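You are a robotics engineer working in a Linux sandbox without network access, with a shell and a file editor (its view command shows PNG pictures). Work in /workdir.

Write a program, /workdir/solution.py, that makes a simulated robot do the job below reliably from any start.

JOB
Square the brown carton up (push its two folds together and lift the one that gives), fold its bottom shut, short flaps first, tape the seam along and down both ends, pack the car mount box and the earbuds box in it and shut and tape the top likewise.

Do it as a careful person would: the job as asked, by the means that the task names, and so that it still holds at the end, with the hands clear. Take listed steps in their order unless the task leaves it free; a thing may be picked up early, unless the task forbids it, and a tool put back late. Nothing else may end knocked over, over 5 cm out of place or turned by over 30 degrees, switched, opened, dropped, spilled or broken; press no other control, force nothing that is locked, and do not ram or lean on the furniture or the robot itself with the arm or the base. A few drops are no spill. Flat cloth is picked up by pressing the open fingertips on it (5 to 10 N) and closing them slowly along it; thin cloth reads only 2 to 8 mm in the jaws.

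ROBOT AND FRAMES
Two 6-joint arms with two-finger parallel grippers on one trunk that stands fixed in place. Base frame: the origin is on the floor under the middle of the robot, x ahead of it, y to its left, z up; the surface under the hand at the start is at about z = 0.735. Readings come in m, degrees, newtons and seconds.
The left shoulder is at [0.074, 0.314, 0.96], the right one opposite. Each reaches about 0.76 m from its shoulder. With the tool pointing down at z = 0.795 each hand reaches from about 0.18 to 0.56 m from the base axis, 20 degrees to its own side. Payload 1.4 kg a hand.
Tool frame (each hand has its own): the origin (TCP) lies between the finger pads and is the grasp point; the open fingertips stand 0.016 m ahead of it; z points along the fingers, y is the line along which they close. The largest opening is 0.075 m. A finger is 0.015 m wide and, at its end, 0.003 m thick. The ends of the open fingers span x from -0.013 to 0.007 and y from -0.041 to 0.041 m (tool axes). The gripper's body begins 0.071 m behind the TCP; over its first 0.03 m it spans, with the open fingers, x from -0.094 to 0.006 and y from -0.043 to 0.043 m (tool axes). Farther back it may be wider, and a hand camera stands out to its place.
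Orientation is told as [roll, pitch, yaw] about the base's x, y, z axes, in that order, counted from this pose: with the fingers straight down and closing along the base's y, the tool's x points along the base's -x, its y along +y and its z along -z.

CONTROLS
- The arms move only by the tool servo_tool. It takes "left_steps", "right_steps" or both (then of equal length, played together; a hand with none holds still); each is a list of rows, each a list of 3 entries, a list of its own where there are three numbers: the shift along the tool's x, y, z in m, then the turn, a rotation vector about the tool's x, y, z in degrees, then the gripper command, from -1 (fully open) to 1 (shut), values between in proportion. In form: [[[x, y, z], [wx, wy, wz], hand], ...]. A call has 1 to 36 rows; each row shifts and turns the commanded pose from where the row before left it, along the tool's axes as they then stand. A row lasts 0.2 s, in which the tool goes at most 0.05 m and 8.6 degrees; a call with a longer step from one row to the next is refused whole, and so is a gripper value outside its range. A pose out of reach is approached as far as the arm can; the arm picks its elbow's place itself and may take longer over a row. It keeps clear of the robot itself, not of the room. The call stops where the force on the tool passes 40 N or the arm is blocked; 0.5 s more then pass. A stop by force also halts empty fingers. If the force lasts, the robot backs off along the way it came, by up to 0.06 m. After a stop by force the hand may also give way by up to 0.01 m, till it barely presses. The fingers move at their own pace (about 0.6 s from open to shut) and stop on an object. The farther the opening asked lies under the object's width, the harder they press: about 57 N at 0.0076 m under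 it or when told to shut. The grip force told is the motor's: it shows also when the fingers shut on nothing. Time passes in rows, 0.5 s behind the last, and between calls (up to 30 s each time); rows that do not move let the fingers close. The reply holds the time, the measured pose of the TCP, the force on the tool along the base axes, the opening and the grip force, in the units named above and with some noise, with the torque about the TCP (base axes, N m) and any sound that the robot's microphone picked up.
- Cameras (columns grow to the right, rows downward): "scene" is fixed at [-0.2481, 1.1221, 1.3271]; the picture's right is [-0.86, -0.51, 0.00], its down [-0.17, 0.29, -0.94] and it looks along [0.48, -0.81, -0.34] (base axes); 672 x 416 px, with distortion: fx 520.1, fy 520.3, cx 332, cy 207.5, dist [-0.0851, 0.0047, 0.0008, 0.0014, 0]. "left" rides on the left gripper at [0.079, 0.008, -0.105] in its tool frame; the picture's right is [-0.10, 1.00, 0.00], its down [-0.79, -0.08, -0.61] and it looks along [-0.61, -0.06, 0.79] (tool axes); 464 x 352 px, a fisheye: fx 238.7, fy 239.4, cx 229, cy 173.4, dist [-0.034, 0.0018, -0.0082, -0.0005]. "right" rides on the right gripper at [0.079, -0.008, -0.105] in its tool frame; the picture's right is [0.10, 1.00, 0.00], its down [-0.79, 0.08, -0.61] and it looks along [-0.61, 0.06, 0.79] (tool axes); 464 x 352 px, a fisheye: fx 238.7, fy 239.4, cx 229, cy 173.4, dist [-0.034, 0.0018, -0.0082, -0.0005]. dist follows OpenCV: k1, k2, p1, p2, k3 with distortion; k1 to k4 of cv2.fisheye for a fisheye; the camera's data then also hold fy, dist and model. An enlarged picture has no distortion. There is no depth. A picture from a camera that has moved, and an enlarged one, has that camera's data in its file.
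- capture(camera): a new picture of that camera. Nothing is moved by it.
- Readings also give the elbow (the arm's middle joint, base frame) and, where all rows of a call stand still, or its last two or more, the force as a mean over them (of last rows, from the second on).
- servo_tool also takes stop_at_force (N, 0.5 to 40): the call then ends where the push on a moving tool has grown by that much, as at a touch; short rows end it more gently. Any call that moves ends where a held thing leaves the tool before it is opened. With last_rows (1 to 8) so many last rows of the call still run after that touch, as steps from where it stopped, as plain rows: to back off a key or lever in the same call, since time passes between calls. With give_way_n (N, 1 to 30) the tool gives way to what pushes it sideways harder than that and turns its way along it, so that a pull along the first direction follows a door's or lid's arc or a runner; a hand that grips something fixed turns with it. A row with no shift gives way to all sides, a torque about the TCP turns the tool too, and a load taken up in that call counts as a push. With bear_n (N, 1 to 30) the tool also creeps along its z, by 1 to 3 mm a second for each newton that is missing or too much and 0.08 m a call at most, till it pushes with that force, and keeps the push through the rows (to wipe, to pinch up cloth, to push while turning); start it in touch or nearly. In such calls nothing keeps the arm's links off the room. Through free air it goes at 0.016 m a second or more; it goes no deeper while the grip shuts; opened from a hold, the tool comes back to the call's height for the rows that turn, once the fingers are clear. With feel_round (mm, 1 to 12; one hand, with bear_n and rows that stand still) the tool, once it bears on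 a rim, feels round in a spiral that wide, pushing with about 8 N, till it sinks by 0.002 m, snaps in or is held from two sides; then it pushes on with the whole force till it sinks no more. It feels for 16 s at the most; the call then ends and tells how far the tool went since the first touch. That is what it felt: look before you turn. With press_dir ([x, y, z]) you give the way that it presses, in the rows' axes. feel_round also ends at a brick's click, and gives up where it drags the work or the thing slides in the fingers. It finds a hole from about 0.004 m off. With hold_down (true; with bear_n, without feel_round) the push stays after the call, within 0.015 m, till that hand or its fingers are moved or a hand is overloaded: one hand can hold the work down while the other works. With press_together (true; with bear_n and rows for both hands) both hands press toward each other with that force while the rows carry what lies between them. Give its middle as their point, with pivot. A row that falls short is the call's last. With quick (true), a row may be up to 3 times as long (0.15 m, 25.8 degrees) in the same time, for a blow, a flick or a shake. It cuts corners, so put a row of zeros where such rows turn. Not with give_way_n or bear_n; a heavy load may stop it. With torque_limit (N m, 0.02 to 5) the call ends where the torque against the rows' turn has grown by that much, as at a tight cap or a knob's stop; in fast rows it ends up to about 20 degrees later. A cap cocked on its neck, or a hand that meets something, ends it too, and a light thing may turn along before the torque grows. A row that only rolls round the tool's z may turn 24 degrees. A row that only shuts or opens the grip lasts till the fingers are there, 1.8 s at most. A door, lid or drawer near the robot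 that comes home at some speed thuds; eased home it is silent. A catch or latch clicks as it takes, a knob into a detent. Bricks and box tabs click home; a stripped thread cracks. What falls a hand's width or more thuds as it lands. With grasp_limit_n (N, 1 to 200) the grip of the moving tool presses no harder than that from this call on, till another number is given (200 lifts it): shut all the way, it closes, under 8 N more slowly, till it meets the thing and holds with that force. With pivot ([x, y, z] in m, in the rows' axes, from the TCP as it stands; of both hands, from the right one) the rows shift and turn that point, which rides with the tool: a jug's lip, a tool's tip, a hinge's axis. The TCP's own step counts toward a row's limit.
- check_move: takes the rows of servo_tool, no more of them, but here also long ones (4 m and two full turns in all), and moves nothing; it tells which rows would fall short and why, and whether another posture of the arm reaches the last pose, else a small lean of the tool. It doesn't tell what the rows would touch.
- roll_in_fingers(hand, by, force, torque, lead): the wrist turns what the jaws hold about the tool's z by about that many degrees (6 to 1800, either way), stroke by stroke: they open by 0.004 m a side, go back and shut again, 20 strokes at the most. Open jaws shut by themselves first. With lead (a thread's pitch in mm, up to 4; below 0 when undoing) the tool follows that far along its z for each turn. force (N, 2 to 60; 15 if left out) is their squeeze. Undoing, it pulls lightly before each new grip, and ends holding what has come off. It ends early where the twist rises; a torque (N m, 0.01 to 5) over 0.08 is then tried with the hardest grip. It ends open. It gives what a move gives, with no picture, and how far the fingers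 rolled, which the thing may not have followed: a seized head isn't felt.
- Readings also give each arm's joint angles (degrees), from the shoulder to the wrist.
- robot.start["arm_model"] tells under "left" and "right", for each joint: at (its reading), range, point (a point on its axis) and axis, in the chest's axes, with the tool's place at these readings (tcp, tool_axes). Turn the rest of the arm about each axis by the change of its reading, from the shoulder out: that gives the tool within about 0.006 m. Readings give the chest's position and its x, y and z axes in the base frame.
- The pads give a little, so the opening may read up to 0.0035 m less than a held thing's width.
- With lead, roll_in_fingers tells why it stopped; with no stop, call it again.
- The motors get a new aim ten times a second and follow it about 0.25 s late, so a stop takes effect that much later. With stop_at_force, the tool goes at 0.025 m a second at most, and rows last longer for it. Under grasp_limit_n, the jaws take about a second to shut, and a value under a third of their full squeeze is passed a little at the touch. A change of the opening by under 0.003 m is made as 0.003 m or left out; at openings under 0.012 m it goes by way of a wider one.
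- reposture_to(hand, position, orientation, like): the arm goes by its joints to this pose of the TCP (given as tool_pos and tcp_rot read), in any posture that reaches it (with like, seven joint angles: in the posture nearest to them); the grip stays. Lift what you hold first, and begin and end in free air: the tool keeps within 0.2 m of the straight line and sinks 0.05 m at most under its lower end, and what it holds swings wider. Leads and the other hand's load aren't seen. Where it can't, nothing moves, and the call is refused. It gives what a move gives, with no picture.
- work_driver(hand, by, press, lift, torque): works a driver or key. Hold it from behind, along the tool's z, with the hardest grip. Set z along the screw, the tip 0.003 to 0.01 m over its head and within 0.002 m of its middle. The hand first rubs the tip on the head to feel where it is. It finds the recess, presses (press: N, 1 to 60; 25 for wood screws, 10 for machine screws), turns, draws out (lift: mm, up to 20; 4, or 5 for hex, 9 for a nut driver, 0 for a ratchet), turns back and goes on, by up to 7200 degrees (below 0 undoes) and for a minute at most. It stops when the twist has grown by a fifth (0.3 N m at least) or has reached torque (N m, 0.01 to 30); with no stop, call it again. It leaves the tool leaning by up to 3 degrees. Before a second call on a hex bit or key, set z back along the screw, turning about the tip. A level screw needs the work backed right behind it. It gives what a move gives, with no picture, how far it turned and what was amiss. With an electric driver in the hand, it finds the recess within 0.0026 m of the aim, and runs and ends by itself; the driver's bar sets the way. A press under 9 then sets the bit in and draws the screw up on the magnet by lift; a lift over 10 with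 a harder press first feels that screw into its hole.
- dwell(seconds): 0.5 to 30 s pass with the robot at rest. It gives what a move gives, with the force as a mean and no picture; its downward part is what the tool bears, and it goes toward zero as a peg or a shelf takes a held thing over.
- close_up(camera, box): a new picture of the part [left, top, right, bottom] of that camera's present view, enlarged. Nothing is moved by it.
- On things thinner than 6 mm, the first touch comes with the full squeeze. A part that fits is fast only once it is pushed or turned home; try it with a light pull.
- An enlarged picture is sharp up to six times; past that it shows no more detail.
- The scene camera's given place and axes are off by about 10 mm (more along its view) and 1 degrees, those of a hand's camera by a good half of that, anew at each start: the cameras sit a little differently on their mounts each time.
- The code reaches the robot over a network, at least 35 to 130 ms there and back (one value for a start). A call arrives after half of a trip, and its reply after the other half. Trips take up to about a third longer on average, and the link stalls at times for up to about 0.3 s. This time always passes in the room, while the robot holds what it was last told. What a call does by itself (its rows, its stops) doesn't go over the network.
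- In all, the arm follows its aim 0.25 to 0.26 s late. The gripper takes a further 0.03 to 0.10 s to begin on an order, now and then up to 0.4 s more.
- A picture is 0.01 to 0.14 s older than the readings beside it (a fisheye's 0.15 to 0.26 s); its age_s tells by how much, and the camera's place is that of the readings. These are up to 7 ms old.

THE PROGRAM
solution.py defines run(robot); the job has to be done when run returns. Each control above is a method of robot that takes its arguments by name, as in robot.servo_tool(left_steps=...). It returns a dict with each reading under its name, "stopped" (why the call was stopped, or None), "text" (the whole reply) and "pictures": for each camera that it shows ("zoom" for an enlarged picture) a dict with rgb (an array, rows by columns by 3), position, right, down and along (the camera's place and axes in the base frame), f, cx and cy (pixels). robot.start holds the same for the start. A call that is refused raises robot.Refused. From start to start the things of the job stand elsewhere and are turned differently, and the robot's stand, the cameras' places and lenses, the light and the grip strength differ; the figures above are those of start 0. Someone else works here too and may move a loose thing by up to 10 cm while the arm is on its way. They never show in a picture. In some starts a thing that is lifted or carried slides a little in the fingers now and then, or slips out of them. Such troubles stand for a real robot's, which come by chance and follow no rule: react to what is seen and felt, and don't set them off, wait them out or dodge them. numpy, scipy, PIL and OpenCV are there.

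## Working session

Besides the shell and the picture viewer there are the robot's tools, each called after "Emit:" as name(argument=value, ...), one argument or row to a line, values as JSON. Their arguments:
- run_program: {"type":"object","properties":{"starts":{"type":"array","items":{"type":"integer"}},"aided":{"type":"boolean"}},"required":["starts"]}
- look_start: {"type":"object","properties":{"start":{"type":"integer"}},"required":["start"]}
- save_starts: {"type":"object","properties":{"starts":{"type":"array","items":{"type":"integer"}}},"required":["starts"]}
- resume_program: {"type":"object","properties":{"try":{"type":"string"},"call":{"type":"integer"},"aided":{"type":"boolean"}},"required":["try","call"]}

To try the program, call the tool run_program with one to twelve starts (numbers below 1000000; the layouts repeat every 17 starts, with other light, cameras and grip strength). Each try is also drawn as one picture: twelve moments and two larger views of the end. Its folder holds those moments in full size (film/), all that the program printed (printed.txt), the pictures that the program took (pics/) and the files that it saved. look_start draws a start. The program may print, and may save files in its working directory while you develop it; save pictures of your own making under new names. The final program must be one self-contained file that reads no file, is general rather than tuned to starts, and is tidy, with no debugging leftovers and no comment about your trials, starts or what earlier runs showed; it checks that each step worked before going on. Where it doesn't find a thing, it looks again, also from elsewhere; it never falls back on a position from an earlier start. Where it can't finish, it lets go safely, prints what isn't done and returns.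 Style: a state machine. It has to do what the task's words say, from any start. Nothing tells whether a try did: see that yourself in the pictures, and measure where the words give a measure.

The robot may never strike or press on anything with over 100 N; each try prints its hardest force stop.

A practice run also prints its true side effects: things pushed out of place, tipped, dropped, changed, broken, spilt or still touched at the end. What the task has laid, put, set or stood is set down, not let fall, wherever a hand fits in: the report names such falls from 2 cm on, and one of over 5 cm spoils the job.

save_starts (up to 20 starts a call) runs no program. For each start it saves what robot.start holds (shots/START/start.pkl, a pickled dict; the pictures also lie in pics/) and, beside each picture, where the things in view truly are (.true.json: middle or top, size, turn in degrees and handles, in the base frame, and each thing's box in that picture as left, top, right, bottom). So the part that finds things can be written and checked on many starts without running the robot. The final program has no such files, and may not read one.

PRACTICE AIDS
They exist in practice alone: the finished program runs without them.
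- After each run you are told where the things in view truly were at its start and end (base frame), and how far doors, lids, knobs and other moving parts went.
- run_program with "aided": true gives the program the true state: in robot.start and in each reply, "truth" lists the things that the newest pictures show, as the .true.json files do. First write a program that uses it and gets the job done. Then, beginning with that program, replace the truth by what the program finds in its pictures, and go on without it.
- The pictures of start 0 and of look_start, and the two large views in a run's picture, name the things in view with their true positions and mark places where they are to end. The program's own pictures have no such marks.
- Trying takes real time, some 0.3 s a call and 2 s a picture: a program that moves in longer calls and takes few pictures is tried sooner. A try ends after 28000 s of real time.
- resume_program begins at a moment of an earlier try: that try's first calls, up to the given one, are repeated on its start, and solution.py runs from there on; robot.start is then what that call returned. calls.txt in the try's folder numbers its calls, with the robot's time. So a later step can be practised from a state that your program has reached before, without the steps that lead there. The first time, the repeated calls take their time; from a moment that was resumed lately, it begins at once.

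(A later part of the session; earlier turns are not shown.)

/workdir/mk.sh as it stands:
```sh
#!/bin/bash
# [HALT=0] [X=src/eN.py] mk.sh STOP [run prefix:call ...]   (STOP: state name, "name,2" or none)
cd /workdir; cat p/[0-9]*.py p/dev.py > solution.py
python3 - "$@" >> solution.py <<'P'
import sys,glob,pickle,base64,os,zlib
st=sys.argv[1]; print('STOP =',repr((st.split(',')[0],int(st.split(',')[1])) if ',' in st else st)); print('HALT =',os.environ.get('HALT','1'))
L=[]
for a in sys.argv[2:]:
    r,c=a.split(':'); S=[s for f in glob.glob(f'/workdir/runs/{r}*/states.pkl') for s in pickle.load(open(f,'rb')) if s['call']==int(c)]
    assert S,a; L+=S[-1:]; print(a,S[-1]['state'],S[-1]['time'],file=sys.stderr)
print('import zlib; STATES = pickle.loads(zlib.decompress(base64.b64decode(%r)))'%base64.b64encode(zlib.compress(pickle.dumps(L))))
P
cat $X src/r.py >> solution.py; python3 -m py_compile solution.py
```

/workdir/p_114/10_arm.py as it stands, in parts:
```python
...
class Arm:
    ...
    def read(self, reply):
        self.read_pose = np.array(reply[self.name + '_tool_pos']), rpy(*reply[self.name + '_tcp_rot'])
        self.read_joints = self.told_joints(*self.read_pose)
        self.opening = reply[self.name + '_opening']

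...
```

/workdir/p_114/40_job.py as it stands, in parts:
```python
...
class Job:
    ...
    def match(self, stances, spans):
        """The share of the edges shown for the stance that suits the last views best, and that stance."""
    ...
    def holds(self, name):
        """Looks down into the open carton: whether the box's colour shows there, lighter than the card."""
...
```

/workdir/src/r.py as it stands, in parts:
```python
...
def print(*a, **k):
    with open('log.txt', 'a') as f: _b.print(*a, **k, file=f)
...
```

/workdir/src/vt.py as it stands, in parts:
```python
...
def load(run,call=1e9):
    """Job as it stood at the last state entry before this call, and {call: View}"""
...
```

View /tmp/pr1.png

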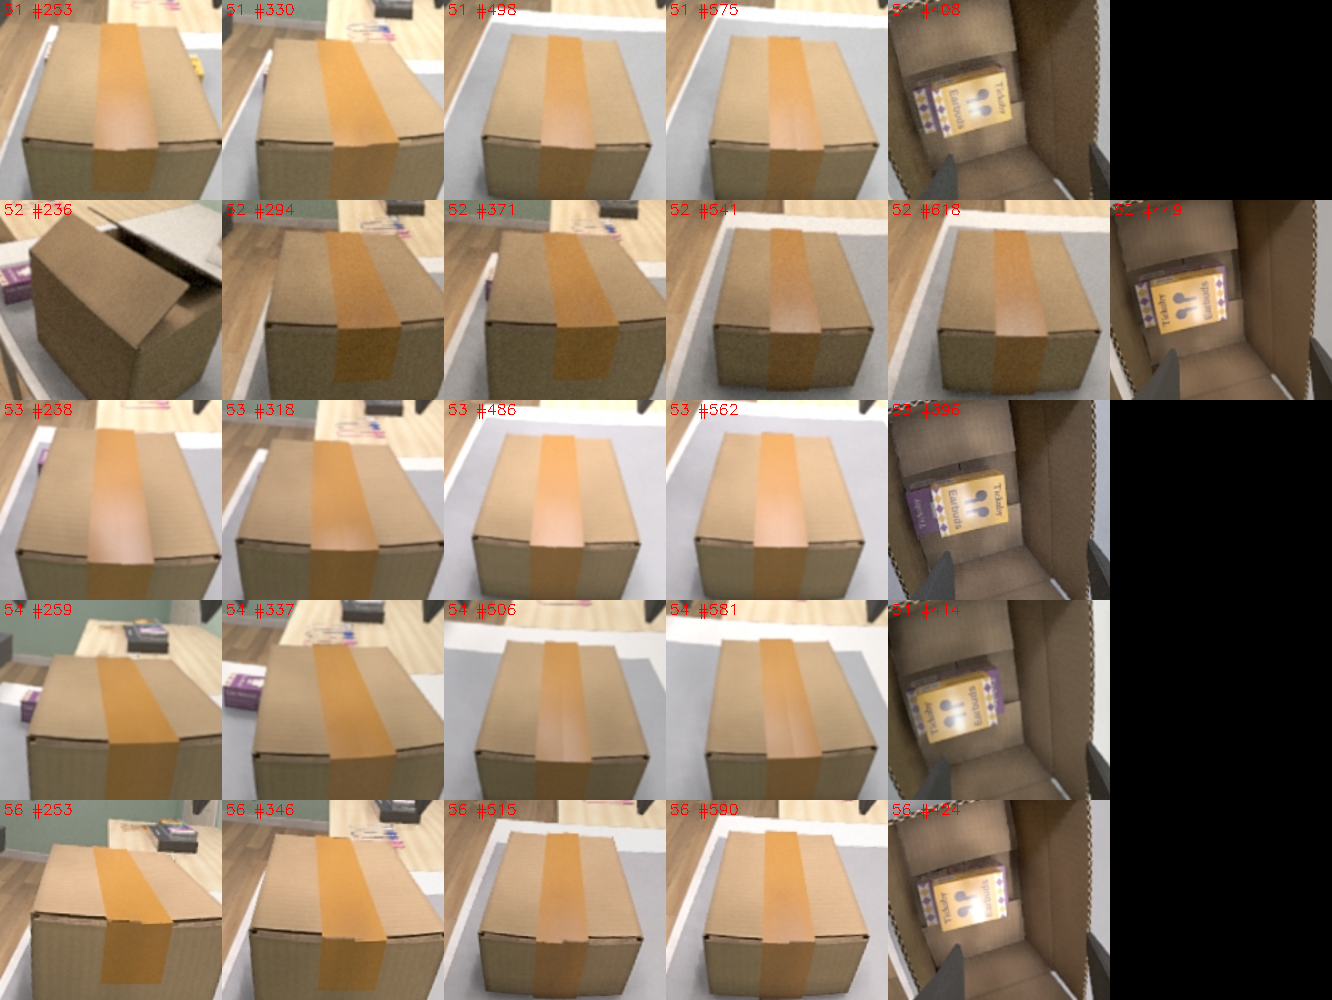

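View /tmp/pr2.png

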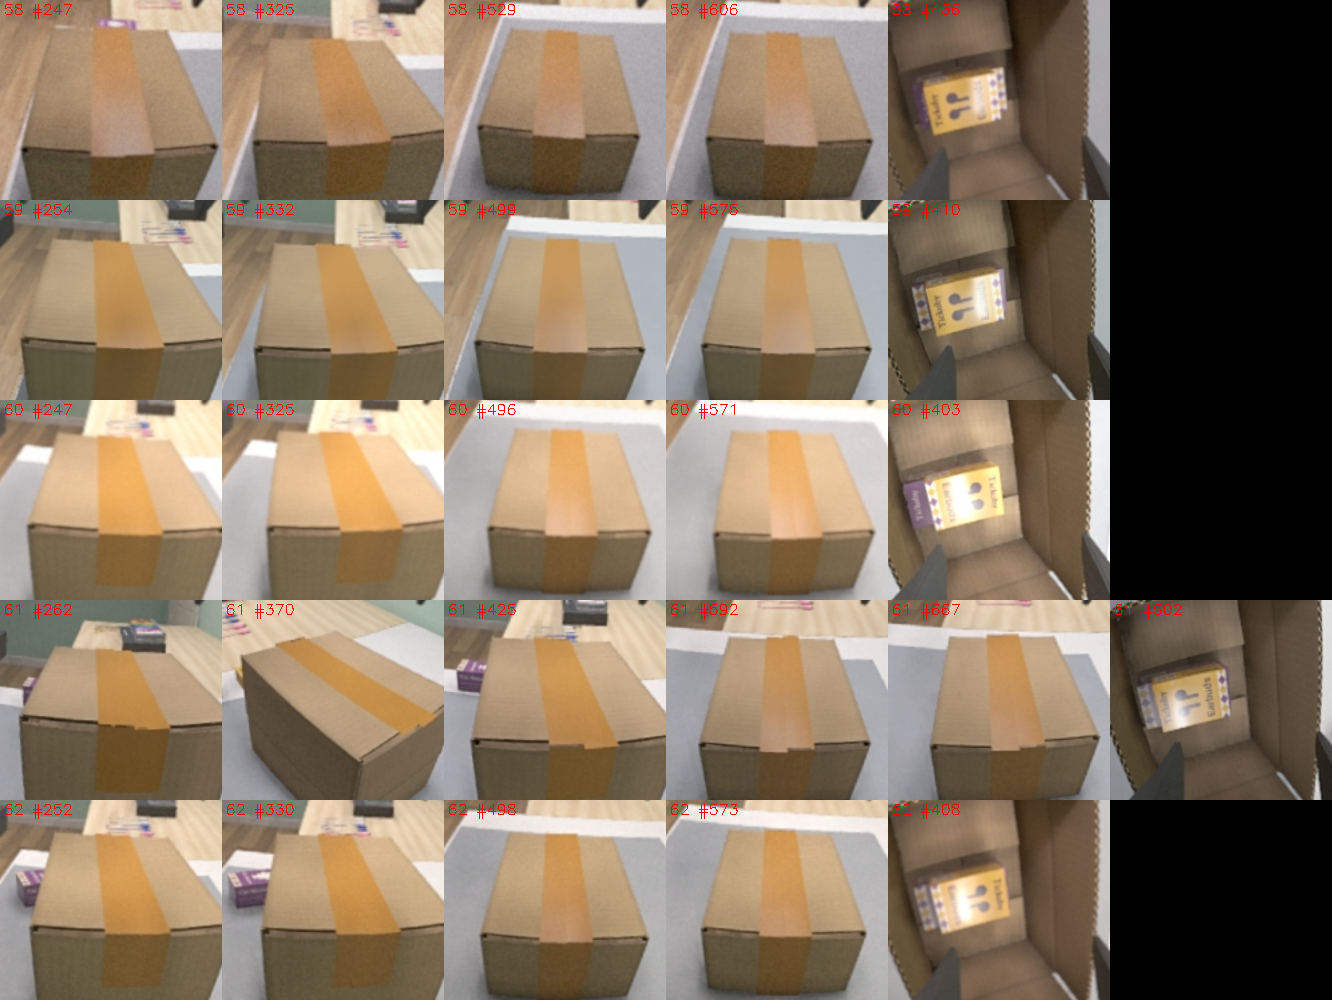

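View /tmp/pr3.png

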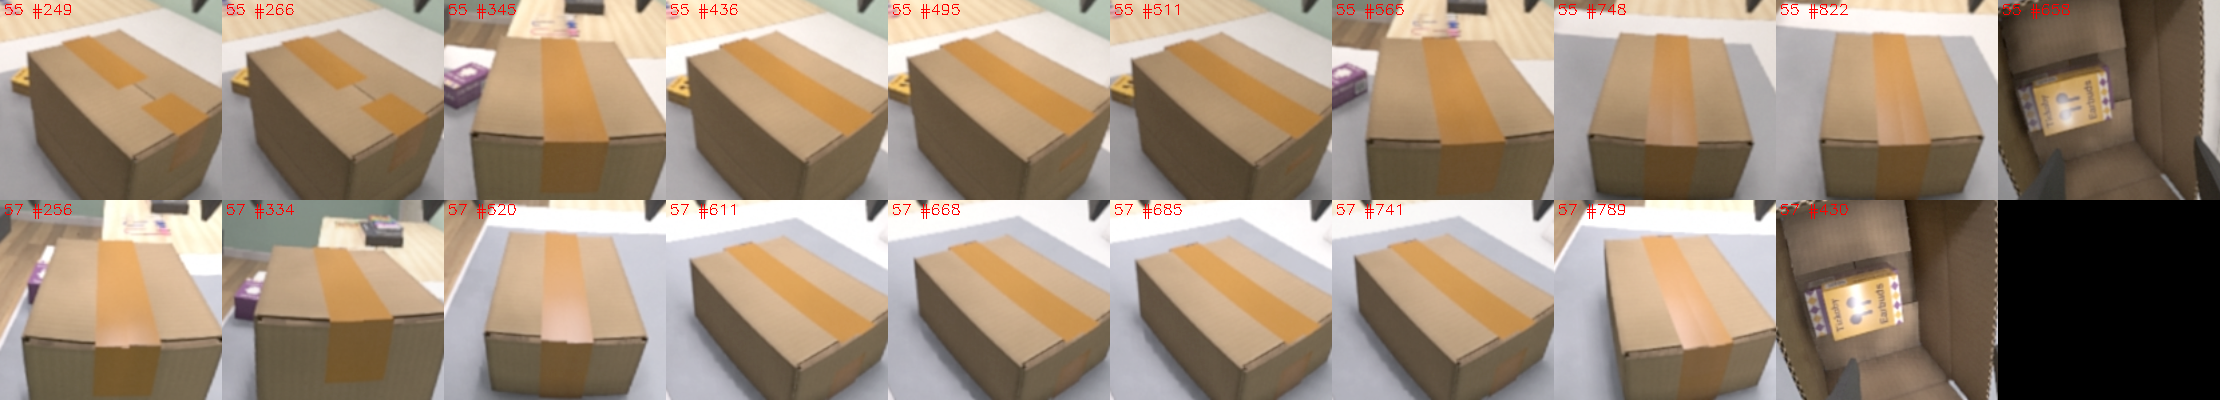

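```bash
cd /workdir && cat > /tmp/m.py <<'E'
import sys, glob, json, cv2, numpy as np
def pics(d):
    for f in sorted(glob.glob(d + '/pics/*.json'), key=lambda f: int(f.split('/')[-1].split('_')[0])):
        j = json.load(open(f)); a = np.array(j['along'])
        yield int(f.split('/')[-1].split('_')[0]), f[:-4] + 'png', np.degrees(np.arcsin(-a[2])), np.degrees(np.arctan2(a[1], a[0])), j
rows=[]
for d in ('runs/114_start55','runs/114_start57'):
    P=[p for p in pics(d) if 'right' in p[1][-10:]]
    H=[(P[i-1],p) for i,p in enumerate(P) if p[2]<-4 and p[0]>60]
    print(d,[(a[0],b[0]) for a,b in H])
    for k in (0,1):
        T=[]
        for h in H:
            c=cv2.resize(cv2.imread(h[k][1]),(232,176)); cv2.putText(c,'%s #%d'%(d[-2:],h[k][0]),(3,14),0,.5,(0,0,255),2); T.append(c)
        rows.append(T)
W=max(map(len,rows))
cv2.imwrite('/tmp/holds.png',np.vstack([np.hstack(T+[np.zeros((176,232,3),np.uint8)]*(W-len(T))) for T in rows]))
E
python3 /tmp/m.py; head -3 runs/114_start55/calls.txt; cat runs/114_start55/printed.txt
```

```text
runs/114_start55 [(204, 208), (281, 284), (381, 385), (451, 454), (526, 529), (709, 712), (784, 787)]
runs/114_start57 [(215, 218), (294, 297), (480, 483), (557, 560), (625, 628), (755, 759)]
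1 3.2 s servo_tool
2 3.3 s capture
3 3.4 s capture
tape: the tape has not stuck
tape: stopped in row 11 (right hand): the held thing left the tool; the commanded pose is now the measured one
tape: stopped in row 5 (right hand): the held thing left the tool; the commanded pose is now the measured one
tape: the tape has not stuck
```

View /tmp/holds.png

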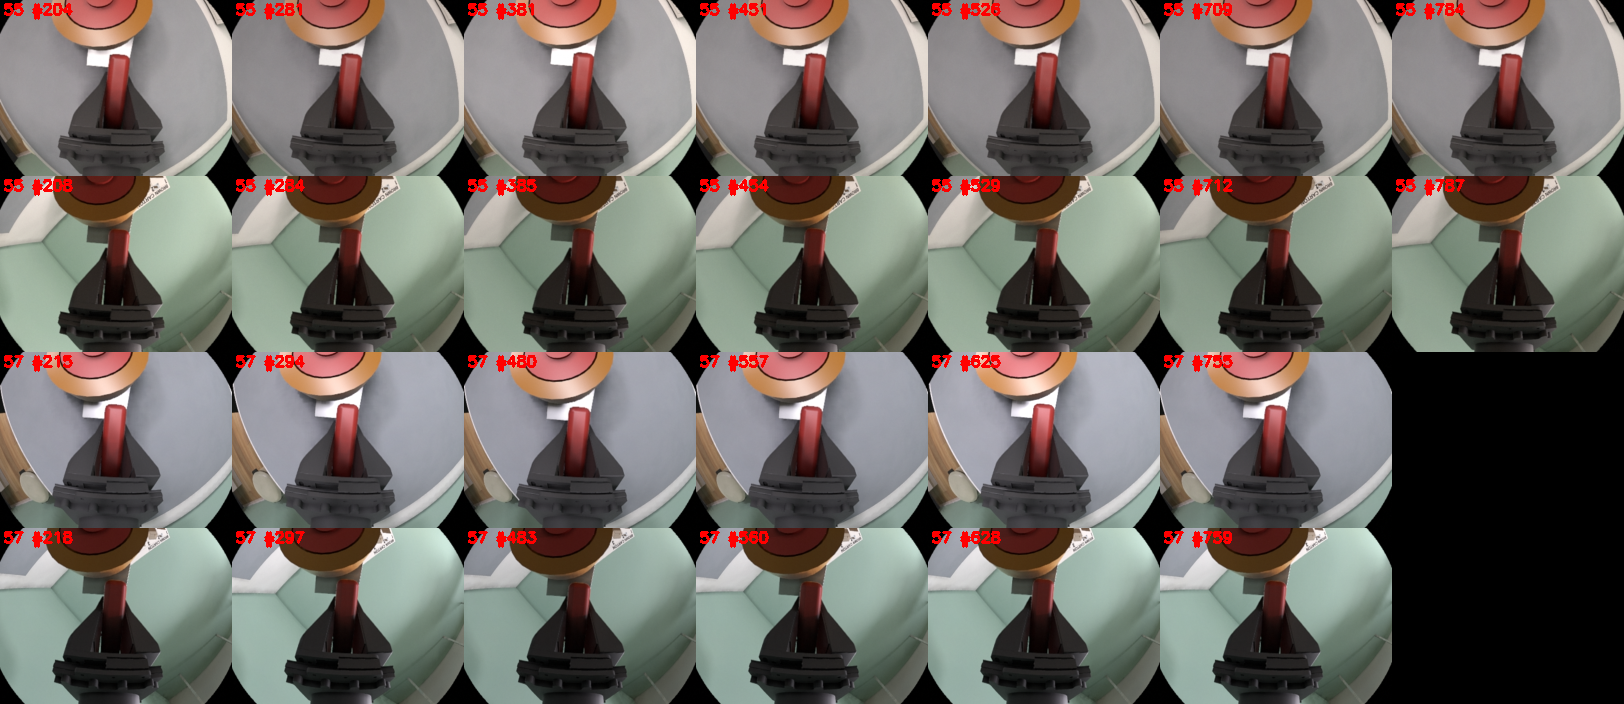

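```bash
cd /workdir && cp solution.py final_114.py && HALT=0 ./mk.sh none
```

```text
(no output)
```

Emit:
run_program(
  starts=[55,57],
  aided=true,
)

```text
start 55: the program ran to its end; ended at 1075 s after 615 calls; force stops 0; side effects: none; picture: runs/115_start55/film.png
truly, at the start (base frame, m): brown carton middle [0.335, -0.168, 0.743], turned -101.0 degrees; car mount box middle [0.334, 0.076, 0.765], turned -123.0 degrees; brown carton inside top [0.291, -0.16, 0.819], turned -101.0 degrees; earbuds box middle [0.406, 0.219, 0.757], turned 39.0 degrees; brown carton left wall middle [0.341, -0.134, 0.749], turned to 2.0 degrees (shut 90.0, open 0.0); packing board middle [0.393, -0.18, 0.738], turned -89.0 degrees; brown carton left top flap middle [0.425, -0.149, 0.749], turned to 0.0 degrees (shut 90.0, open 0.0); brown carton front top flap middle [0.422, -0.185, 0.743], turned to 0.0 degrees (shut 90.0, open 0.0); brown carton left bottom flap middle [0.258, -0.118, 0.749], turned to 0.0 degrees (shut 90.0, open 0.0); brown carton front bottom flap middle [0.247, -0.152, 0.743], turned to 0.0 degrees (shut 90.0, open 0.0); brown carton back wall middle [0.307, -0.316, 0.752], turned to 178.0 degrees (shut 90.0, open 0.0); brown carton back top flap middle [0.394, -0.332, 0.752], turned to 0.0 degrees (shut 90.0, open 0.0); brown carton back bottom flap middle [0.22, -0.299, 0.752], turned to 0.0 degrees (shut 90.0, open 0.0); red tape gun middle [0.391, -0.531, 0.77], turned 11.0 degrees; carton leaflet middle [0.766, -0.205, 0.868], turned -92.0 degrees
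truly, at the end (base frame, m): brown carton middle [0.506, -0.001, 0.793], turned -88.0 degrees; packing board middle [0.394, -0.18, 0.738], turned -89.0 degrees; brown carton right wall middle [0.433, -0.119, 0.793], turned to 87.4 degrees (shut 90.0, open 0.0); brown carton right top flap middle [0.43, -0.081, 0.835], turned to 97.5 degrees (shut 90.0, open 0.0); brown carton left wall middle [0.424, 0.105, 0.793], turned to 87.4 degrees (shut 90.0, open 0.0); brown carton left top flap middle [0.428, 0.067, 0.833], turned to 100.7 degrees (shut 90.0, open 0.0); red tape gun middle [0.391, -0.531, 0.77], turned 12.0 degrees; brown carton back top flap middle [0.39, -0.012, 0.844], turned to 90.3 degrees (shut 90.0, open 0.0); brown carton back wall middle [0.352, -0.013, 0.793], turned to 92.6 degrees (shut 90.0, open 0.0); brown carton front top flap middle [0.467, -0.002, 0.844], turned to 90.6 degrees (shut 90.0, open 0.0); short pink lead middle [0.419, 0.638, 0.737]; narrow pink plug middle [0.502, 0.619, 0.739], turned -90.0 degrees
truly, parts that move: brown carton left wall turns from 90 (shut) to 0 (open) degrees: 2 at the start, 2 to 135 on the way, 87.4 at the end; brown carton left top flap turns from 90 (shut) to 0 (open) degrees: 0 at the start, 0 to 165.2 on the way, 100.7 at the end; brown carton front top flap turns from 90 (shut) to 0 (open) degrees: 0 at the start, -1.9 to 90.6 on the way, 90.6 at the end; brown carton left bottom flap turns from 90 (shut) to 0 (open) degrees: 0 at the start, 0 to 163.9 on the way, 95.8 at the end; brown carton front bottom flap turns from 90 (shut) to 0 (open) degrees: 0 at the start, -0.4 to 90.6 on the way, 90 at the end; brown carton back wall turns from 90 (shut) to 0 (open) degrees: 178 at the start, 45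 to 178 on the way, 92.6 at the end; brown carton back top flap turns from 90 (shut) to 0 (open) degrees: 0 at the start, -11.8 to 90.5 on the way, 90.3 at the end; brown carton back bottom flap turns from 90 (shut) to 0 (open) degrees: 0 at the start, -14.7 to 90.6 on the way, 90 at the end

start 57: the program ran to its end; ended at 1101 s after 678 calls; force stops 0; side effects: none; picture: runs/115_start57/film.png
truly, at the start (base frame, m): car mount box middle [0.302, 0.129, 0.765], turned 174.0 degrees; brown carton inside top [0.45, -0.05, 0.819], turned -91.0 degrees; earbuds box middle [0.431, 0.185, 0.757], turned 5.0 degrees; brown carton front bottom flap middle [0.405, -0.049, 0.743], turned to 0.0 degrees (shut 90.0, open 0.0); brown carton back bottom flap middle [0.402, -0.199, 0.752], turned to 0.0 degrees (shut 90.0, open 0.0); brown carton left bottom flap middle [0.41, -0.014, 0.749], turned to 0.0 degrees (shut 90.0, open 0.0); packing board middle [0.485, -0.13, 0.738], turned -90.0 degrees; brown carton back wall middle [0.491, -0.201, 0.752], turned to 178.0 degrees (shut 90.0, open 0.0); brown carton left wall middle [0.495, -0.016, 0.749], turned to 2.0 degrees (shut 90.0, open 0.0); brown carton front top flap middle [0.583, -0.053, 0.743], turned to 0.0 degrees (shut 90.0, open 0.0); brown carton left top flap middle [0.58, -0.018, 0.749], turned to 0.0 degrees (shut 90.0, open 0.0); brown carton back top flap middle [0.58, -0.203, 0.752], turned to 0.0 degrees (shut 90.0, open 0.0)
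truly, at the end (base frame, m): brown carton middle [0.502, 0.007, 0.793], turned -86.0 degrees; brown carton left wall middle [0.417, 0.113, 0.793], turned to 89.9 degrees (shut 90.0, open 0.0); brown carton left top flap middle [0.42, 0.076, 0.833], turned to 101.4 degrees (shut 90.0, open 0.0); brown carton right wall middle [0.433, -0.11, 0.793], turned to 89.9 degrees (shut 90.0, open 0.0); brown carton right top flap middle [0.43, -0.073, 0.833], turned to 101.2 degrees (shut 90.0, open 0.0); red tape gun middle [0.479, -0.481, 0.77], turned 10.0 degrees; brown carton back top flap middle [0.387, -0.002, 0.843], turned to 90.8 degrees (shut 90.0, open 0.0); packing board middle [0.486, -0.131, 0.738], turned -90.0 degrees; brown carton back wall middle [0.348, -0.004, 0.793], turned to 90.1 degrees (shut 90.0, open 0.0); brown carton front top flap middle [0.464, 0.004, 0.843], turned to 91.0 degrees (shut 90.0, open 0.0)
truly, parts that move: brown carton front bottom flap turns from 90 (shut) to 0 (open) degrees: 0 at the start, 0 to 90.9 on the way, 90 at the end; brown carton back bottom flap turns from 90 (shut) to 0 (open) degrees: 0 at the start, -13.9 to 90.9 on the way, 90 at the end; brown carton left bottom flap turns from 90 (shut) to 0 (open) degrees: 0 at the start, 0 to 163.8 on the way, 95.8 at the end; brown carton back wall turns from 90 (shut) to 0 (open) degrees: 178 at the start, 45 to 178 on the way, 90.1 at the end; brown carton left wall turns from 90 (shut) to 0 (open) degrees: 2 at the start, 2 to 135 on the way, 89.9 at the end; brown carton front top flap turns from 90 (shut) to 0 (open) degrees: 0 at the start, -2.1 to 91.1 on the way, 91 at the end; brown carton left top flap turns from 90 (shut) to 0 (open) degrees: 0 at the start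, 0 to 163.3 on the way, 101.4 at the end; brown carton back top flap turns from 90 (shut) to 0 (open) degrees: 0 at the start, -10.7 to 91.2 on the way, 90.8 at the end
```

```bash
cd /workdir && cp final_114.py solution.py; for s in 55 57; do grep -E "^==|TROUBLE|^[a-z_]+: |HEARD|TEXT" runs/115_start$s/log.txt | cut -c1-130 | awk '/== tape|TROUBLE|^[a-z_]+: |TEXT/'; done
```

```text
== tape t=306 call 150
TROUBLE t=334 call 165 stopped in row 4 (right hand): the held thing left the tool; the commanded pose is now the measured one
tape: stopped in row 4 (right hand): the held thing left the tool; the commanded pose is now the measured one
== tape t=399 call 204
== tape t=531 call 291
== tape t=814 call 469
== tape t=961 call 544
== tape t=278 call 167
== tape t=394 call 240
TROUBLE t=533 call 323 stopped in row 4 (left hand): the held thing left the tool; the commanded pose is now the measured one
pack: stopped in row 4 (left hand): the held thing left the tool; the commanded pose is now the measured one
== tape t=688 call 427
TROUBLE t=735 call 442 stopped in row 4 (right hand): the held thing left the tool; the commanded pose is now the measured one
tape: stopped in row 4 (right hand): the held thing left the tool; the commanded pose is now the measured one
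== tape t=799 call 481
TROUBLE t=838 call 508 the roller has left its way
tape: the roller has left its way
== tape t=874 call 532
== tape t=990 call 606
```

```bash
cd /workdir && grep -E "^#(48[1-9]|49[0-9]|50[0-9]|51[0-2]) " runs/115_start57/trace.txt | cut -c1-160; awk '/== tape t=799/,/== spin/' runs/115_start57/log.txt | cut -c1-200
```

```text
#482 t=801 tape:1726 l n=5 p [0.418 0.094 0.941] rpy [  0. -38. -91.] err [ 0. -1.  0.] rot [ 0. -0.  0.] F [-5.  0. -1.] o 0.070 L4/0
#483 t=804 tape:1727 l n=10 p [0.412 0.075 0.843] rpy [ -2. -36. -89.] err [-6.  5. -7.] rot [2. 1. 0.] F [ 1.  0. 19.] o 0.045 L66/12
#484 t=805 look:1054 r n=3 p [ 0.289 -0.2    1.099] rpy [ -0. -24.  60.] err [-2.  0.  1.] rot [-1. -0.  0.] F [-4. -2. -2.] o 0.075 L2/0
#486 t=808 rest:1382 r n=9 p [ 0.319 -0.301  0.976] rpy [-0. -5.  0.] err [-1.  0.  0.] rot [-0.  0.  0.] F [3. 1. 1.] o 0.075 L4/0
#487 t=812 approach:1211 r n=17 p [ 0.376 -0.45   0.868] rpy [  -1.   25. -125.] err [-2.  1. -1.] rot [ 0.  1. -0.] F [0. 0. 1.] o 0.075 L3/1
#489 t=815 approach:1211 r n=1 p [ 0.386 -0.439  0.832] rpy [  -0.   25. -125.] err [-2.  0. -2.] rot [ 0.  0. -0.] F [ 1. -0.  2.] o 0.075 L5/1
#491 t=816 approach:1211 r n=1 p [ 0.396 -0.425  0.802] rpy [  -1.   25. -124.] err [-3.  1. -2.] rot [ 0.  0. -0.] F [-0. -1.  2.] o 0.075 L4/0
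#493 t=819 pick:1222 r n=4 p [ 0.404 -0.41   0.767] rpy [  -1.   25. -125.] err [-4.  3. -3.] rot [ 1.  0. -0.] F [-2.  0.  2.] o 0.075 L3/0
#494 t=822 pick:1223 r n=6 p [ 0.406 -0.411  0.767] rpy [  -1.   25. -125.] err [-2.  2. -3.] rot [ 0.  0. -1.] F [-1. -0.  1.] o 0.022 L4/0
#496 t=823 tape:1736 r n=4 p [ 0.393 -0.436  0.874] rpy [   0.   26. -125.] err [2. 1. 4.] rot [ 0. -1. -0.] F [-0.  0. -6.] o 0.022 L27/5
#497 t=827 run_strip:1776 r n=16 p [ 0.439 -0.269  0.93 ] rpy [ 67. -39. -57.] err [-1.  1. -0.] rot [ 0.  0. -0.] F [ 2. -0. -5.] o 0.022 L24/4
#499 t=829 roll:1769 r n=7 p [ 0.413 -0.14   0.805] rpy [ 65. -42. -55.] err [-2.  2.  2.] rot [0. 0. 0.] F [ 0. -1.  0.] o 0.022 L22/4
#500 t=830 roll:1769 r n=3 p [ 0.416 -0.116  0.801] rpy [ 65. -42. -56.] err [-1.  2.  3.] rot [ 1.  0. -0.] F [ 2. -1. -3.] o 0.022 L24/5
#501 t=831 roll:1769 r n=2 p [ 0.412 -0.099  0.802] rpy [ 65. -41. -55.] err [-5.  6.  5.] rot [1. 0. 1.] F [ 2. -7. -2.] o 0.022 L36/8
#502 t=832 roll:1769 r n=2 p [ 0.413 -0.099  0.815] rpy [ 65. -41. -55.] err [-7.  6.  2.] rot [1. 0. 1.] F [ 0. -5. -8.] o 0.022 L44/9
#503 t=833 roll:1769 r n=2 p [ 0.415 -0.099  0.833] rpy [ 65. -41. -55.] err [-7.  6.  3.] rot [1. 0. 1.] F [-0. -5. -8.] o 0.022 L44/9
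#504 t=834 roll:1769 r n=2 p [ 0.416 -0.098  0.846] rpy [ 65. -41. -55.] err [-6.  7.  4.] rot [1. 0. 1.] F [-0. -4. -7.] o 0.022 L44/8
#505 t=835 roll:1769 r n=2 p [ 0.416 -0.092  0.865] rpy [ 62. -45. -53.] err [-6.  8.  5.] rot [1. 0. 1.] F [-1. -1. -8.] o 0.022 L40/7
#506 t=836 roll:1769 r n=3 p [ 0.422 -0.082  0.862] rpy [ 51. -54. -45.] err [-0.  2.  5.] rot [ 0. -0. -0.] F [-2. -2. -7.] o 0.022 L42/7
#507 t=837 roll:1769 r n=2 p [ 0.418 -0.087  0.857] rpy [ 39. -59. -35.] err [-1. -9. -3.] rot [-1.  0. -1.] F [-2. -3. -1.] o 0.022 L10/1
#508 t=838 roll:1769 r n=3 p [ 0.421 -0.091  0.851] rpy [ 20. -64. -21.] err [  3. -44.  -8.] rot [-6.  0. -3.] F [-2. -6.  4.] o 0.022 L26/5
#509 t=839 lift_clear:1944 l n=2 p [0.415 0.072 0.847] rpy [ -1. -37. -90.] err [ 2. -3.  5.] rot [-1. -0. -0.] F [-2.  0. -2.] o 0.045 L8/1
#510 t=842 lift_clear:1946 l n=9 p [0.414 0.102 0.981] rpy [ -1. -36. -90.] err [1. 1. 1.] rot [ 0. -0.  0.] F [-4.  1. -2.] o 0.045 L7/0
#511 t=843 lift_clear:1944 r n=3 p [ 0.436 -0.157  1.034] rpy [ 21. -64. -23.] err [ 1. -3.  3.] rot [ 0. -1. -1.] F [ 1.  0. -5.] o 0.022 L44/8
#512 t=844 lift_clear:1946 r n=2 p [ 0.434 -0.158  1.052] rpy [ 21. -64. -23.] err [-1. -4.  2.] rot [ 0. -1. -1.] F [ 0. -1. -7.] o 0.022 L40/6
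== tape t=799 call 481
  see #485 q=0.74 (0.415 0.024 yaw -90 sh 89 UP (90, 97, 90, 97)) 1.0s TRUE [0.417 0.025 0.793] yaw 90 top [-0.  0.  1.] wall 90 {'kb': 90, 'kt': 91, 'fb': 90, 'ft': 91, 'lb': 96, 'lt': 99, 'rt': 99}
  spot #488 tape gun 0.32 [ 0.388 -0.439 55.227] ([0.386, -0.445, 0.77], 55.0)
  spot #490 tape gun 0.37 [ 0.391 -0.438 55.98 ] ([0.386, -0.445, 0.77], 55.0)
  spot #492 tape gun 0.33 [ 0.391 -0.438 55.688] ([0.386, -0.445, 0.77], 55.0)
  hold #498 tape gun px 19696 same 0.36
HEARD 831.0 rip
HEARD 831.9 rip
HEARD 832.9 rip
HEARD 834.8 rip
TROUBLE t=838 call 508 the roller has left its way
tape: the roller has left its way
HEARD 848.0 snap
  spot #520 tape gun 0.32 [ 0.388 -0.436 57.159] ([0.387, -0.443, 0.77], 57.0)
  see #526 q=0.79 (0.419 0.025 yaw -90 sh 87 UP (90, 97, 90, 97)) 5.4s TRUE [0.418 0.026 0.793] yaw 90 top [-0.  0.  1.] wall 90 {'kb': 90, 'kt': 91, 'fb': 90, 'ft': 91, 'lb': 96, 'lt': 99, 'rt': 99}
== tape t=874 call 532
  see #536 q=0.76 (0.417 0.023 yaw -90 sh 88 UP (90, 97, 90, 97)) 0.5s TRUE [0.418 0.026 0.793] yaw 90 top [0. 0. 1.] wall 90 {'kb': 90, 'kt': 91, 'fb': 90, 'ft': 91, 'lb': 96, 'lt': 102, 'rt': 103}
  spot #539 tape gun 0.31 [ 0.388 -0.436 56.661] ([0.387, -0.443, 0.77], 57.0)
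  spot #541 tape gun 0.33 [ 0.39  -0.435 57.39 ] ([0.387, -0.443, 0.77], 57.0)
  spot #543 tape gun 0.33 [ 0.391 -0.435 57.419] ([0.387, -0.443, 0.77], 57.0)
  hold #549 tape gun px 19665 same 0.41
HEARD 905.8 rip
HEARD 906.8 rip
HEARD 907.7 rip
HEARD 909.0 rip
HEARD 914.3 rip
HEARD 915.4 rip
HEARD 916.6 rip
HEARD 923.3 rip
HEARD 924.7 rip
HEARD 925.9 rip
HEARD 928.0 snap
  spot #579 tape gun 0.33 [ 0.391 -0.442 60.912] ([0.39, -0.449, 0.77], 61.0)
  see #583 q=0.70 (0.423 0.022 yaw -92 sh 85 UP (90, 97, 90, 97)) 4.8s TRUE [0.422 0.024 0.793] yaw 89 top [-0.  0.  1.] wall 90 {'kb': 90, 'kt': 91, 'fb': 90, 'ft': 91, 'lb': 96, 'lt': 102, 'rt': 102
== spin t=958 call 585
```

```bash
cd /workdir && grep -E "^#(54[4-9]|55[0-9]|56[0-9]) " runs/115_start57/trace.txt | cut -c1-160; sed -n 755,772p runs/114_start57/calls.txt | tr '\n' ';'
```

```text
#544 t=894 pick:1222 r n=4 p [ 0.406 -0.408  0.769] rpy [  -0.   25. -123.] err [-1.  1. -1.] rot [0. 0. 0.] F [0. 0. 2.] o 0.075 L5/0
#545 t=896 pick:1223 r n=6 p [ 0.407 -0.409  0.768] rpy [  -0.   25. -123.] err [-0.  1. -2.] rot [ 0.  0. -0.] F [-1. -1.  2.] o 0.022 L5/1
#547 t=898 tape:1736 r n=4 p [ 0.395 -0.434  0.874] rpy [   1.   26. -122.] err [3. 1. 4.] rot [ 0. -1. -0.] F [ 3. -3. -5.] o 0.022 L27/4
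#548 t=902 run_strip:1776 r n=16 p [ 0.44 -0.27  0.93] rpy [ 67. -40. -57.] err [ 0. -0.  0.] rot [-0.  0. -0.] F [ 3. -2. -3.] o 0.022 L23/4
#550 t=904 roll:1769 r n=7 p [ 0.416 -0.138  0.803] rpy [ 65. -42. -55.] err [-1.  1.  0.] rot [1. 0. 0.] F [ 0. -0.  0.] o 0.022 L24/4
#551 t=905 roll:1769 r n=3 p [ 0.417 -0.113  0.799] rpy [ 65. -42. -55.] err [-1.  2.  0.] rot [ 1.  0. -0.] F [ 0. -1. -2.] o 0.022 L26/5
#552 t=906 roll:1769 r n=2 p [ 0.416 -0.099  0.799] rpy [ 65. -41. -55.] err [-2.  3.  0.] rot [1. 0. 0.] F [ 2. -8. -6.] o 0.022 L41/9
#553 t=907 roll:1769 r n=2 p [ 0.416 -0.099  0.817] rpy [ 65. -42. -55.] err [-3.  2.  1.] rot [1. 1. 0.] F [ 1. -5. -6.] o 0.022 L47/10
#554 t=908 roll:1769 r n=2 p [ 0.417 -0.099  0.833] rpy [ 65. -42. -55.] err [-4.  3.  1.] rot [1. 0. 0.] F [  1.  -5. -10.] o 0.022 L48/9
#555 t=909 roll:1769 r n=2 p [ 0.402 -0.071  0.866] rpy [ 68. -38. -53.] err [-19.  30.  21.] rot [5. 1. 4.] F [ 2. -1. -5.] o 0.022 L32/5
#556 t=910 roll:1769 r n=2 p [ 0.427 -0.089  0.856] rpy [ 63. -44. -53.] err [-4.  9.  5.] rot [ 1. -0.  1.] F [-2. -2. -7.] o 0.022 L41/7
#557 t=911 roll:1769 r n=1 p [ 0.423 -0.089  0.861] rpy [ 63. -45. -53.] err [-3.  8.  6.] rot [ 1. -0.  1.] F [ 3.  0. -6.] o 0.022 L35/6
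#558 t=912 roll:1769 r n=3 p [ 0.422 -0.078  0.859] rpy [ 51. -54. -45.] err [-0.  3.  4.] rot [ 1. -0.  0.] F [-2. -1. -7.] o 0.022 L43/7
#559 t=913 roll:1769 r n=2 p [ 0.417 -0.078  0.857] rpy [ 39. -58. -35.] err [-2. -2. -2.] rot [-1.  0.  0.] F [-1. -1. -0.] o 0.022 L10/1
#560 t=914 roll:1769 r n=3 p [ 0.419 -0.057  0.856] rpy [ 29. -62. -27.] err [-1. -8. -3.] rot [-1.  0. -0.] F [-1. -2.  2.] o 0.022 L21/5
#561 t=915 roll:1769 r n=3 p [ 0.419 -0.024  0.856] rpy [ 30. -61. -28.] err [-1. -8. -3.] rot [-1.  0. -1.] F [-3. -3. -0.] o 0.022 L21/5
#562 t=917 roll:1769 r n=3 p [0.42  0.005 0.857] rpy [ 31. -62. -29.] err [ 1. -7. -3.] rot [-1. -0. -1.] F [-3. -4.  0.] o 0.022 L21/6
#563 t=918 run_strip:1790 l n=6 p [0.417 0.074 0.91 ] rpy [ -0. -38. -90.] err [-2. -0.  1.] rot [0. 0. 0.] F [-3.  1. -3.] o 0.045 L10/1
#564 t=922 run_strip:1791 l n=16 p [0.326 0.394 0.972] rpy [-0. -5. 20.] err [-1.  0.  1.] rot [-0.  0. -0.] F [ 2.  2. -1.] o 0.045 L4/0
#565 t=923 roll:1769 r n=3 p [0.418 0.042 0.857] rpy [ 31. -61. -28.] err [-0. -6. -2.] rot [-1.  0. -0.] F [-1. -3.  1.] o 0.022 L28/7
#566 t=925 roll:1769 r n=4 p [0.419 0.082 0.858] rpy [ 31. -61. -29.] err [ 1. -5. -2.] rot [-0.  0. -1.] F [-1. -3.  1.] o 0.022 L29/8
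#567 t=926 roll:1769 r n=3 p [0.42  0.11  0.858] rpy [ 31. -62. -29.] err [ 2. -6. -1.] rot [-1. -0. -1.] F [-1. -3.  2.] o 0.022 L31/8
#568 t=927 roll:1769 r n=2 p [0.419 0.13  0.859] rpy [ 31. -61. -29.] err [ 2. -6. -1.] rot [-1. -0. -1.] F [-2. -4.  1.] o 0.022 L32/8
#569 t=928 roll:1769 r n=3 p [0.412 0.143 0.856] rpy [ 41. -57. -36.] err [-5.  5. -3.] rot [1. 1. 0.] F [ 4.  6. -3.] o 0.022 L36/6
```

```bash
cd /workdir && cat > src/rollstat.py <<'E'
import glob,re,sys,numpy as np
for f in sorted(g for a in sys.argv[1:] for g in glob.glob(f'runs/{a}*/trace.txt')):
    same=re.findall(r'hold #(\d+) tape gun px \d+ same ([-\d.]+)',open(f.replace('trace','log')).read())
    S=[];cur=[]
    for l in open(f):
        m=re.match(r'#(\d+) t=\d+ (\w+):\d+ r n=\d+ p \[(.*?)\] rpy \[(.*?)\] err \[(.*?)\] rot \[(.*?)\] F \[(.*?)\]',l)
        if not m: continue
        if m[2]=='roll': cur.append((int(m[1]),*[np.array(m[k].split(),float) for k in (3,4,5,6,7)]))
        elif cur: S.append(cur);cur=[]
    for s in S:
        if len(s)<8: continue
        wall=np.mean([r[1][1] for r in s[2:5]])+.012
        k=next(i for i in range(7,len(s)) if s[i][2][1]<-56)
        sm=[v for c,v in same if 0<s[0][0]-int(c)<3]
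        print(f.split('/')[1],s[0][0],sm,'wall z',[int((r[1][2]-s[k+2][1][2]+.012)*1000) if k+2<len(s) else None for r in s[2:6]],'n',k,'along',[int((r[1][1]-wall)*1000) for r in s[5:k+3]],'xerr',[int(r[3][0]) for r in s[2:5]],[int(r[3][0]) for r in s[k+1:k+4]])
E
python3 src/rollstat.py 108 115
```

```text
108_start38 175 ['0.43'] wall z [-49, -40, -23, -7] n 8 along [-11, 0, 10, 12, 33, 62] xerr [-6, -5, -4] [5, 5, 5]
108_start38 262 ['0.43'] wall z [-47, -35, -17, -3] n 8 along [-11, -2, 9, 10, 31, 64] xerr [-7, -6, -6] [2, 3, 3]
108_start38 422 ['0.47'] wall z [-46, -32, -13, -2] n 8 along [-11, -1, 8, 11, 32, 63] xerr [-3, -4, -3] [1, 2, 4]
108_start38 497 ['0.38'] wall z [-43, -32, -15, -1] n 8 along [-11, -2, 7, 12, 30, 62] xerr [-4, -5, -4] [4, 3, 4]
108_start39 177 ['0.40'] wall z [-49, -38, -18, -6] n 8 along [-12, -1, 8, 11, 31, 64] xerr [-6, -4, -4] [3, 3, 3]
108_start39 264 ['0.45'] wall z [-49, -34, -18, -3] n 8 along [-11, -1, 9, 14, 33, 64] xerr [-4, -3, -3] [4, 3, 4]
108_start39 423 ['0.43'] wall z [-48, -35, -17, -3] n 8 along [-11, 1, 10, 16, 36, 68] xerr [0, -2, -1] [4, 6, 5]
108_start39 496 ['0.38'] wall z [-46, -35, -16, -3] n 8 along [-12, 0, 8, 14, 33, 66] xerr [-4, -2, -2] [7, 6, 7]
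108_start40 177 ['0.38'] wall z [-44, -32, -15, 0] n 8 along [-11, 0, 9, 12, 32, 63] xerr [-4, -2, -2] [-1, -2, -1]
108_start40 250 ['0.45'] wall z [-43, -34, -13, -3] n 8 along [-11, 1, 10, 10, 32, 66] xerr [-2, -3, -2] [-1, -1, 0]
108_start40 410 ['0.43'] wall z [-43, -28, -13, 11] n 8 along [0, -1, 9, 10, 29, 66] xerr [-6, -6, -5] [-5, -4, -3]
108_start40 484 ['0.50'] wall z [-44, -27, -9, 17] n 8 along [7, 2, 12, 12, 32, 63] xerr [-3, -2, -1] [-5, -5, -4]
108_start42 175 ['0.50'] wall z [-46, -34, -16, -2] n 8 along [-12, 1, 10, 16, 35, 68] xerr [-3, -2, -1] [2, 3, 3]
108_start42 248 ['0.47'] wall z [-47, -34, -15, -1] n 8 along [-11, 0, 9, 14, 32, 65] xerr [-4, -2, -1] [3, 3, 3]
108_start42 451 ['0.45'] wall z [-44, -29, -13, 0] n 8 along [-11, -2, 8, 11, 31, 63] xerr [-3, -3, -3] [-1, 1, 2]
108_start42 582 ['0.30'] wall z [-49, -33, -15, -1] n 8 along [-11, 2, 10, 15, 35, 66] xerr [-4, -2, -1] [1, 2, 3]
108_start43 197 ['0.55'] wall z [-44, -33, -15, -2] n 8 along [-11, -1, 8, 14, 34, 66] xerr [0, 0, 1] [1, 2, 1]
108_start43 270 ['0.47'] wall z [-46, -33, -14, -3] n 8 along [-11, 0, 11, 15, 31, 65] xerr [-4, -1, -1] [0, -1, 0]
108_start43 450 ['0.32'] wall z [-46, -31, -15, 0] n 8 along [-10, 0, 10, 12, 33, 68] xerr [-3, -1, 0] [3, 2, 2]
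108_start43 523 ['0.33'] wall z [-43, -32, -14, 0] n 8 along [-11, 0, 8, 16, 32, 66] xerr [-3, -1, 0] [2, 3, 2]
108_start44 205 ['0.37'] wall z [-48, -35, -16, -2] n 8 along [-12, 1, 12, 16, 36, 68] xerr [-2, -2, -1] [2, 2, 3]
108_start44 278 ['0.30'] wall z [-50, -36, -16, -3] n 8 along [-11, 2, 12, 19, 33, 67] xerr [-4, -3, -3] [4, 2, 3]
108_start44 437 ['0.36'] wall z [-47, -34, -16, -4] n 8 along [-11, -1, 11, 16, 38, 69] xerr [-1, -3, -3] [0, 1, 1]
108_start44 510 ['0.35'] wall z [-47, -33, -15, -3] n 8 along [-11, 0, 10, 17, 34, 68] xerr [-6, -5, -5] [1, 2, 1]
108_start45 178 ['0.42'] wall z [-44, -31, -14, 0] n 8 along [-12, -3, 7, 9, 31, 64] xerr [-4, -4, -3] [2, 3, 3]
108_start45 251 ['0.39'] wall z [-45, -33, -15, -1] n 8 along [-10, 0, 8, 11, 33, 64] xerr [-4, -3, -3] [2, 3, 3]
108_start45 410 ['0.42'] wall z [-44, -30, -13, -1] n 8 along [-11, -3, 5, 10, 31, 64] xerr [-6, -5, -5] [0, 1, 1]
108_start45 483 ['0.38'] wall z [-42, -29, -13, 17] n 8 along [8, -4, 5, 9, 29, 62] xerr [-7, -5, -5] [-1, -1, 1]
108_start46 193 ['0.40'] wall z [-51, -35, -18, -3] n 8 along [-12, 4, 12, 17, 34, 69] xerr [1, 1, 0] [0, 0, 2]
108_start46 280 ['0.41'] wall z [-49, -36, -18, -4] n 8 along [-11, 3, 12, 19, 37, 70] xerr [0, 0, 0] [2, 1, 2]
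108_start46 444 ['0.43'] wall z [-44, -33, -15, -1] n 8 along [-11, 0, 10, 13, 34, 68] xerr [0, -1, -2] [0, 0, 3]
108_start46 517 ['0.40'] wall z [-46, -31, -15, -3] n 8 along [-11, 3, 11, 16, 37, 69] xerr [-2, 0, 1] [0, 0, 1]
108_start47 178 ['0.36'] wall z [-48, -35, -17, -3] n 8 along [-11, 0, 9, 12, 31, 63] xerr [-7, -4, -3] [4, 4, 5]
108_start47 265 ['0.39'] wall z [-49, -38, -18, -5] n 8 along [-11, 0, 11, 14, 32, 65] xerr [-6, -4, -3] [3, 3, 4]
108_start47 430 ['0.41'] wall z [-46, -34, -16, -3] n 8 along [-10, 0, 9, 13, 34, 66] xerr [-1, -3, -3] [1, 2, 3]
108_start47 503 ['0.40'] wall z [-46, -32, -17, -3] n 8 along [-11, 1, 10, 16, 33, 66] xerr [-3, -2, -2] [3, 3, 4]
108_start48 206 ['0.54'] wall z [-46, -34, -15, -2] n 8 along [-11, 0, 10, 14, 33, 67] xerr [0, 0, 0] [3, 2, 3]
108_start48 279 ['0.54'] wall z [-46, -36, -17, -2] n 8 along [-11, 3, 11, 15, 35, 67] xerr [1, 1, 1] [2, 2, 3]
108_start48 440 ['0.52'] wall z [-48, -33, -15, -2] n 8 along [-11, 3, 13, 19, 35, 70] xerr [4, 1, 1] [2, 2, 2]
108_start48 513 ['0.53'] wall z [-46, -32, -15, -2] n 8 along [-10, 4, 13, 18, 37, 69] xerr [2, 1, 1] [-1, 0, 0]
108_start49 178 ['0.44'] wall z [-44, -33, -15, -2] n 8 along [-11, 0, 9, 15, 32, 66] xerr [-2, -2, -1] [3, 1, 1]
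108_start49 296 ['0.35'] wall z [-47, -35, -18, -3] n 8 along [-11, -2, 7, 13, 33, 66] xerr [-3, -3, -2] [2, 1, 2]
108_start49 457 ['0.33'] wall z [-46, -30, -15, -2] n 8 along [-10, 0, 8, 12, 33, 69] xerr [-3, -2, -1] [0, 0, -1]
108_start49 531 ['0.41'] wall z [-41, -30, -13, 0] n 8 along [-11, 1, 9, 12, 35, 65] xerr [-3, -3, -1] [-2, -1, -1]
108_start50 186 ['0.54'] wall z [-48, -34, -18, -3] n 8 along [-11, 0, 12, 13, 33, 63] xerr [-3, -1, 0] [5, 3, 2]
108_start50 273 ['0.47'] wall z [-48, -37, -17, -3] n 8 along [-11, 2, 13, 13, 34, 66] xerr [-2, -2, -2] [3, 2, 0]
108_start50 434 ['0.57'] wall z [-47, -33, -14, -4] n 8 along [-11, -1, 9, 15, 34, 68] xerr [-2, -2, -3] [2, 4, 3]
108_start50 507 ['0.51'] wall z [-44, -33, -17, -3] n 8 along [-11, -1, 10, 16, 35, 66] xerr [-2, 0, 0] [0, 0, 1]
115_start55 222 ['0.34'] wall z [-51, -36, -18, -4] n 8 along [-11, 2, 12, 17, 34, 67] xerr [-2, -1, -1] [1, 0, 2]
115_start55 309 ['0.39'] wall z [-51, -38, -18, -5] n 8 along [-11, 3, 14, 18, 38, 71] xerr [-1, 1, 1] [2, 3, 3]
115_start55 487 ['0.43'] wall z [-46, -33, -15, -2] n 8 along [-11, 2, 12, 17, 36, 69] xerr [2, 0, 0] [0, 2, 3]
115_start55 562 ['0.38'] wall z [-45, -31, -16, -3] n 8 along [-11, 2, 13, 18, 37, 68] xerr [-2, 1, 2] [2, 2, 3]
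115_start57 185 ['0.44'] wall z [-44, -32, -15, 0] n 8 along [-10, -2, 6, 9, 31, 63] xerr [-4, -3, -2] [-1, -2, -1]
115_start57 258 ['0.39'] wall z [-44, -34, -15, -3] n 8 along [-11, -1, 7, 11, 31, 64] xerr [-4, -3, -3] [1, 1, 1]
115_start57 499 ['0.36'] wall z [None, None, None, None] n 8 along [-10, -4, 5, 0, -3] xerr [-5, -7, -7] [3]
115_start57 550 ['0.41'] wall z [-44, -27, -11, 22] n 9 along [16, -1, -1, 9, 9, 30, 63] xerr [-2, -3, -4] [-1, -1, 1]
115_start57 624 ['0.39'] wall z [-40, -30, -13, 6] n 8 along [-7, -3, 5, 9, 30, 63] xerr [-5, -3, -3] [2, 1, 2]
```

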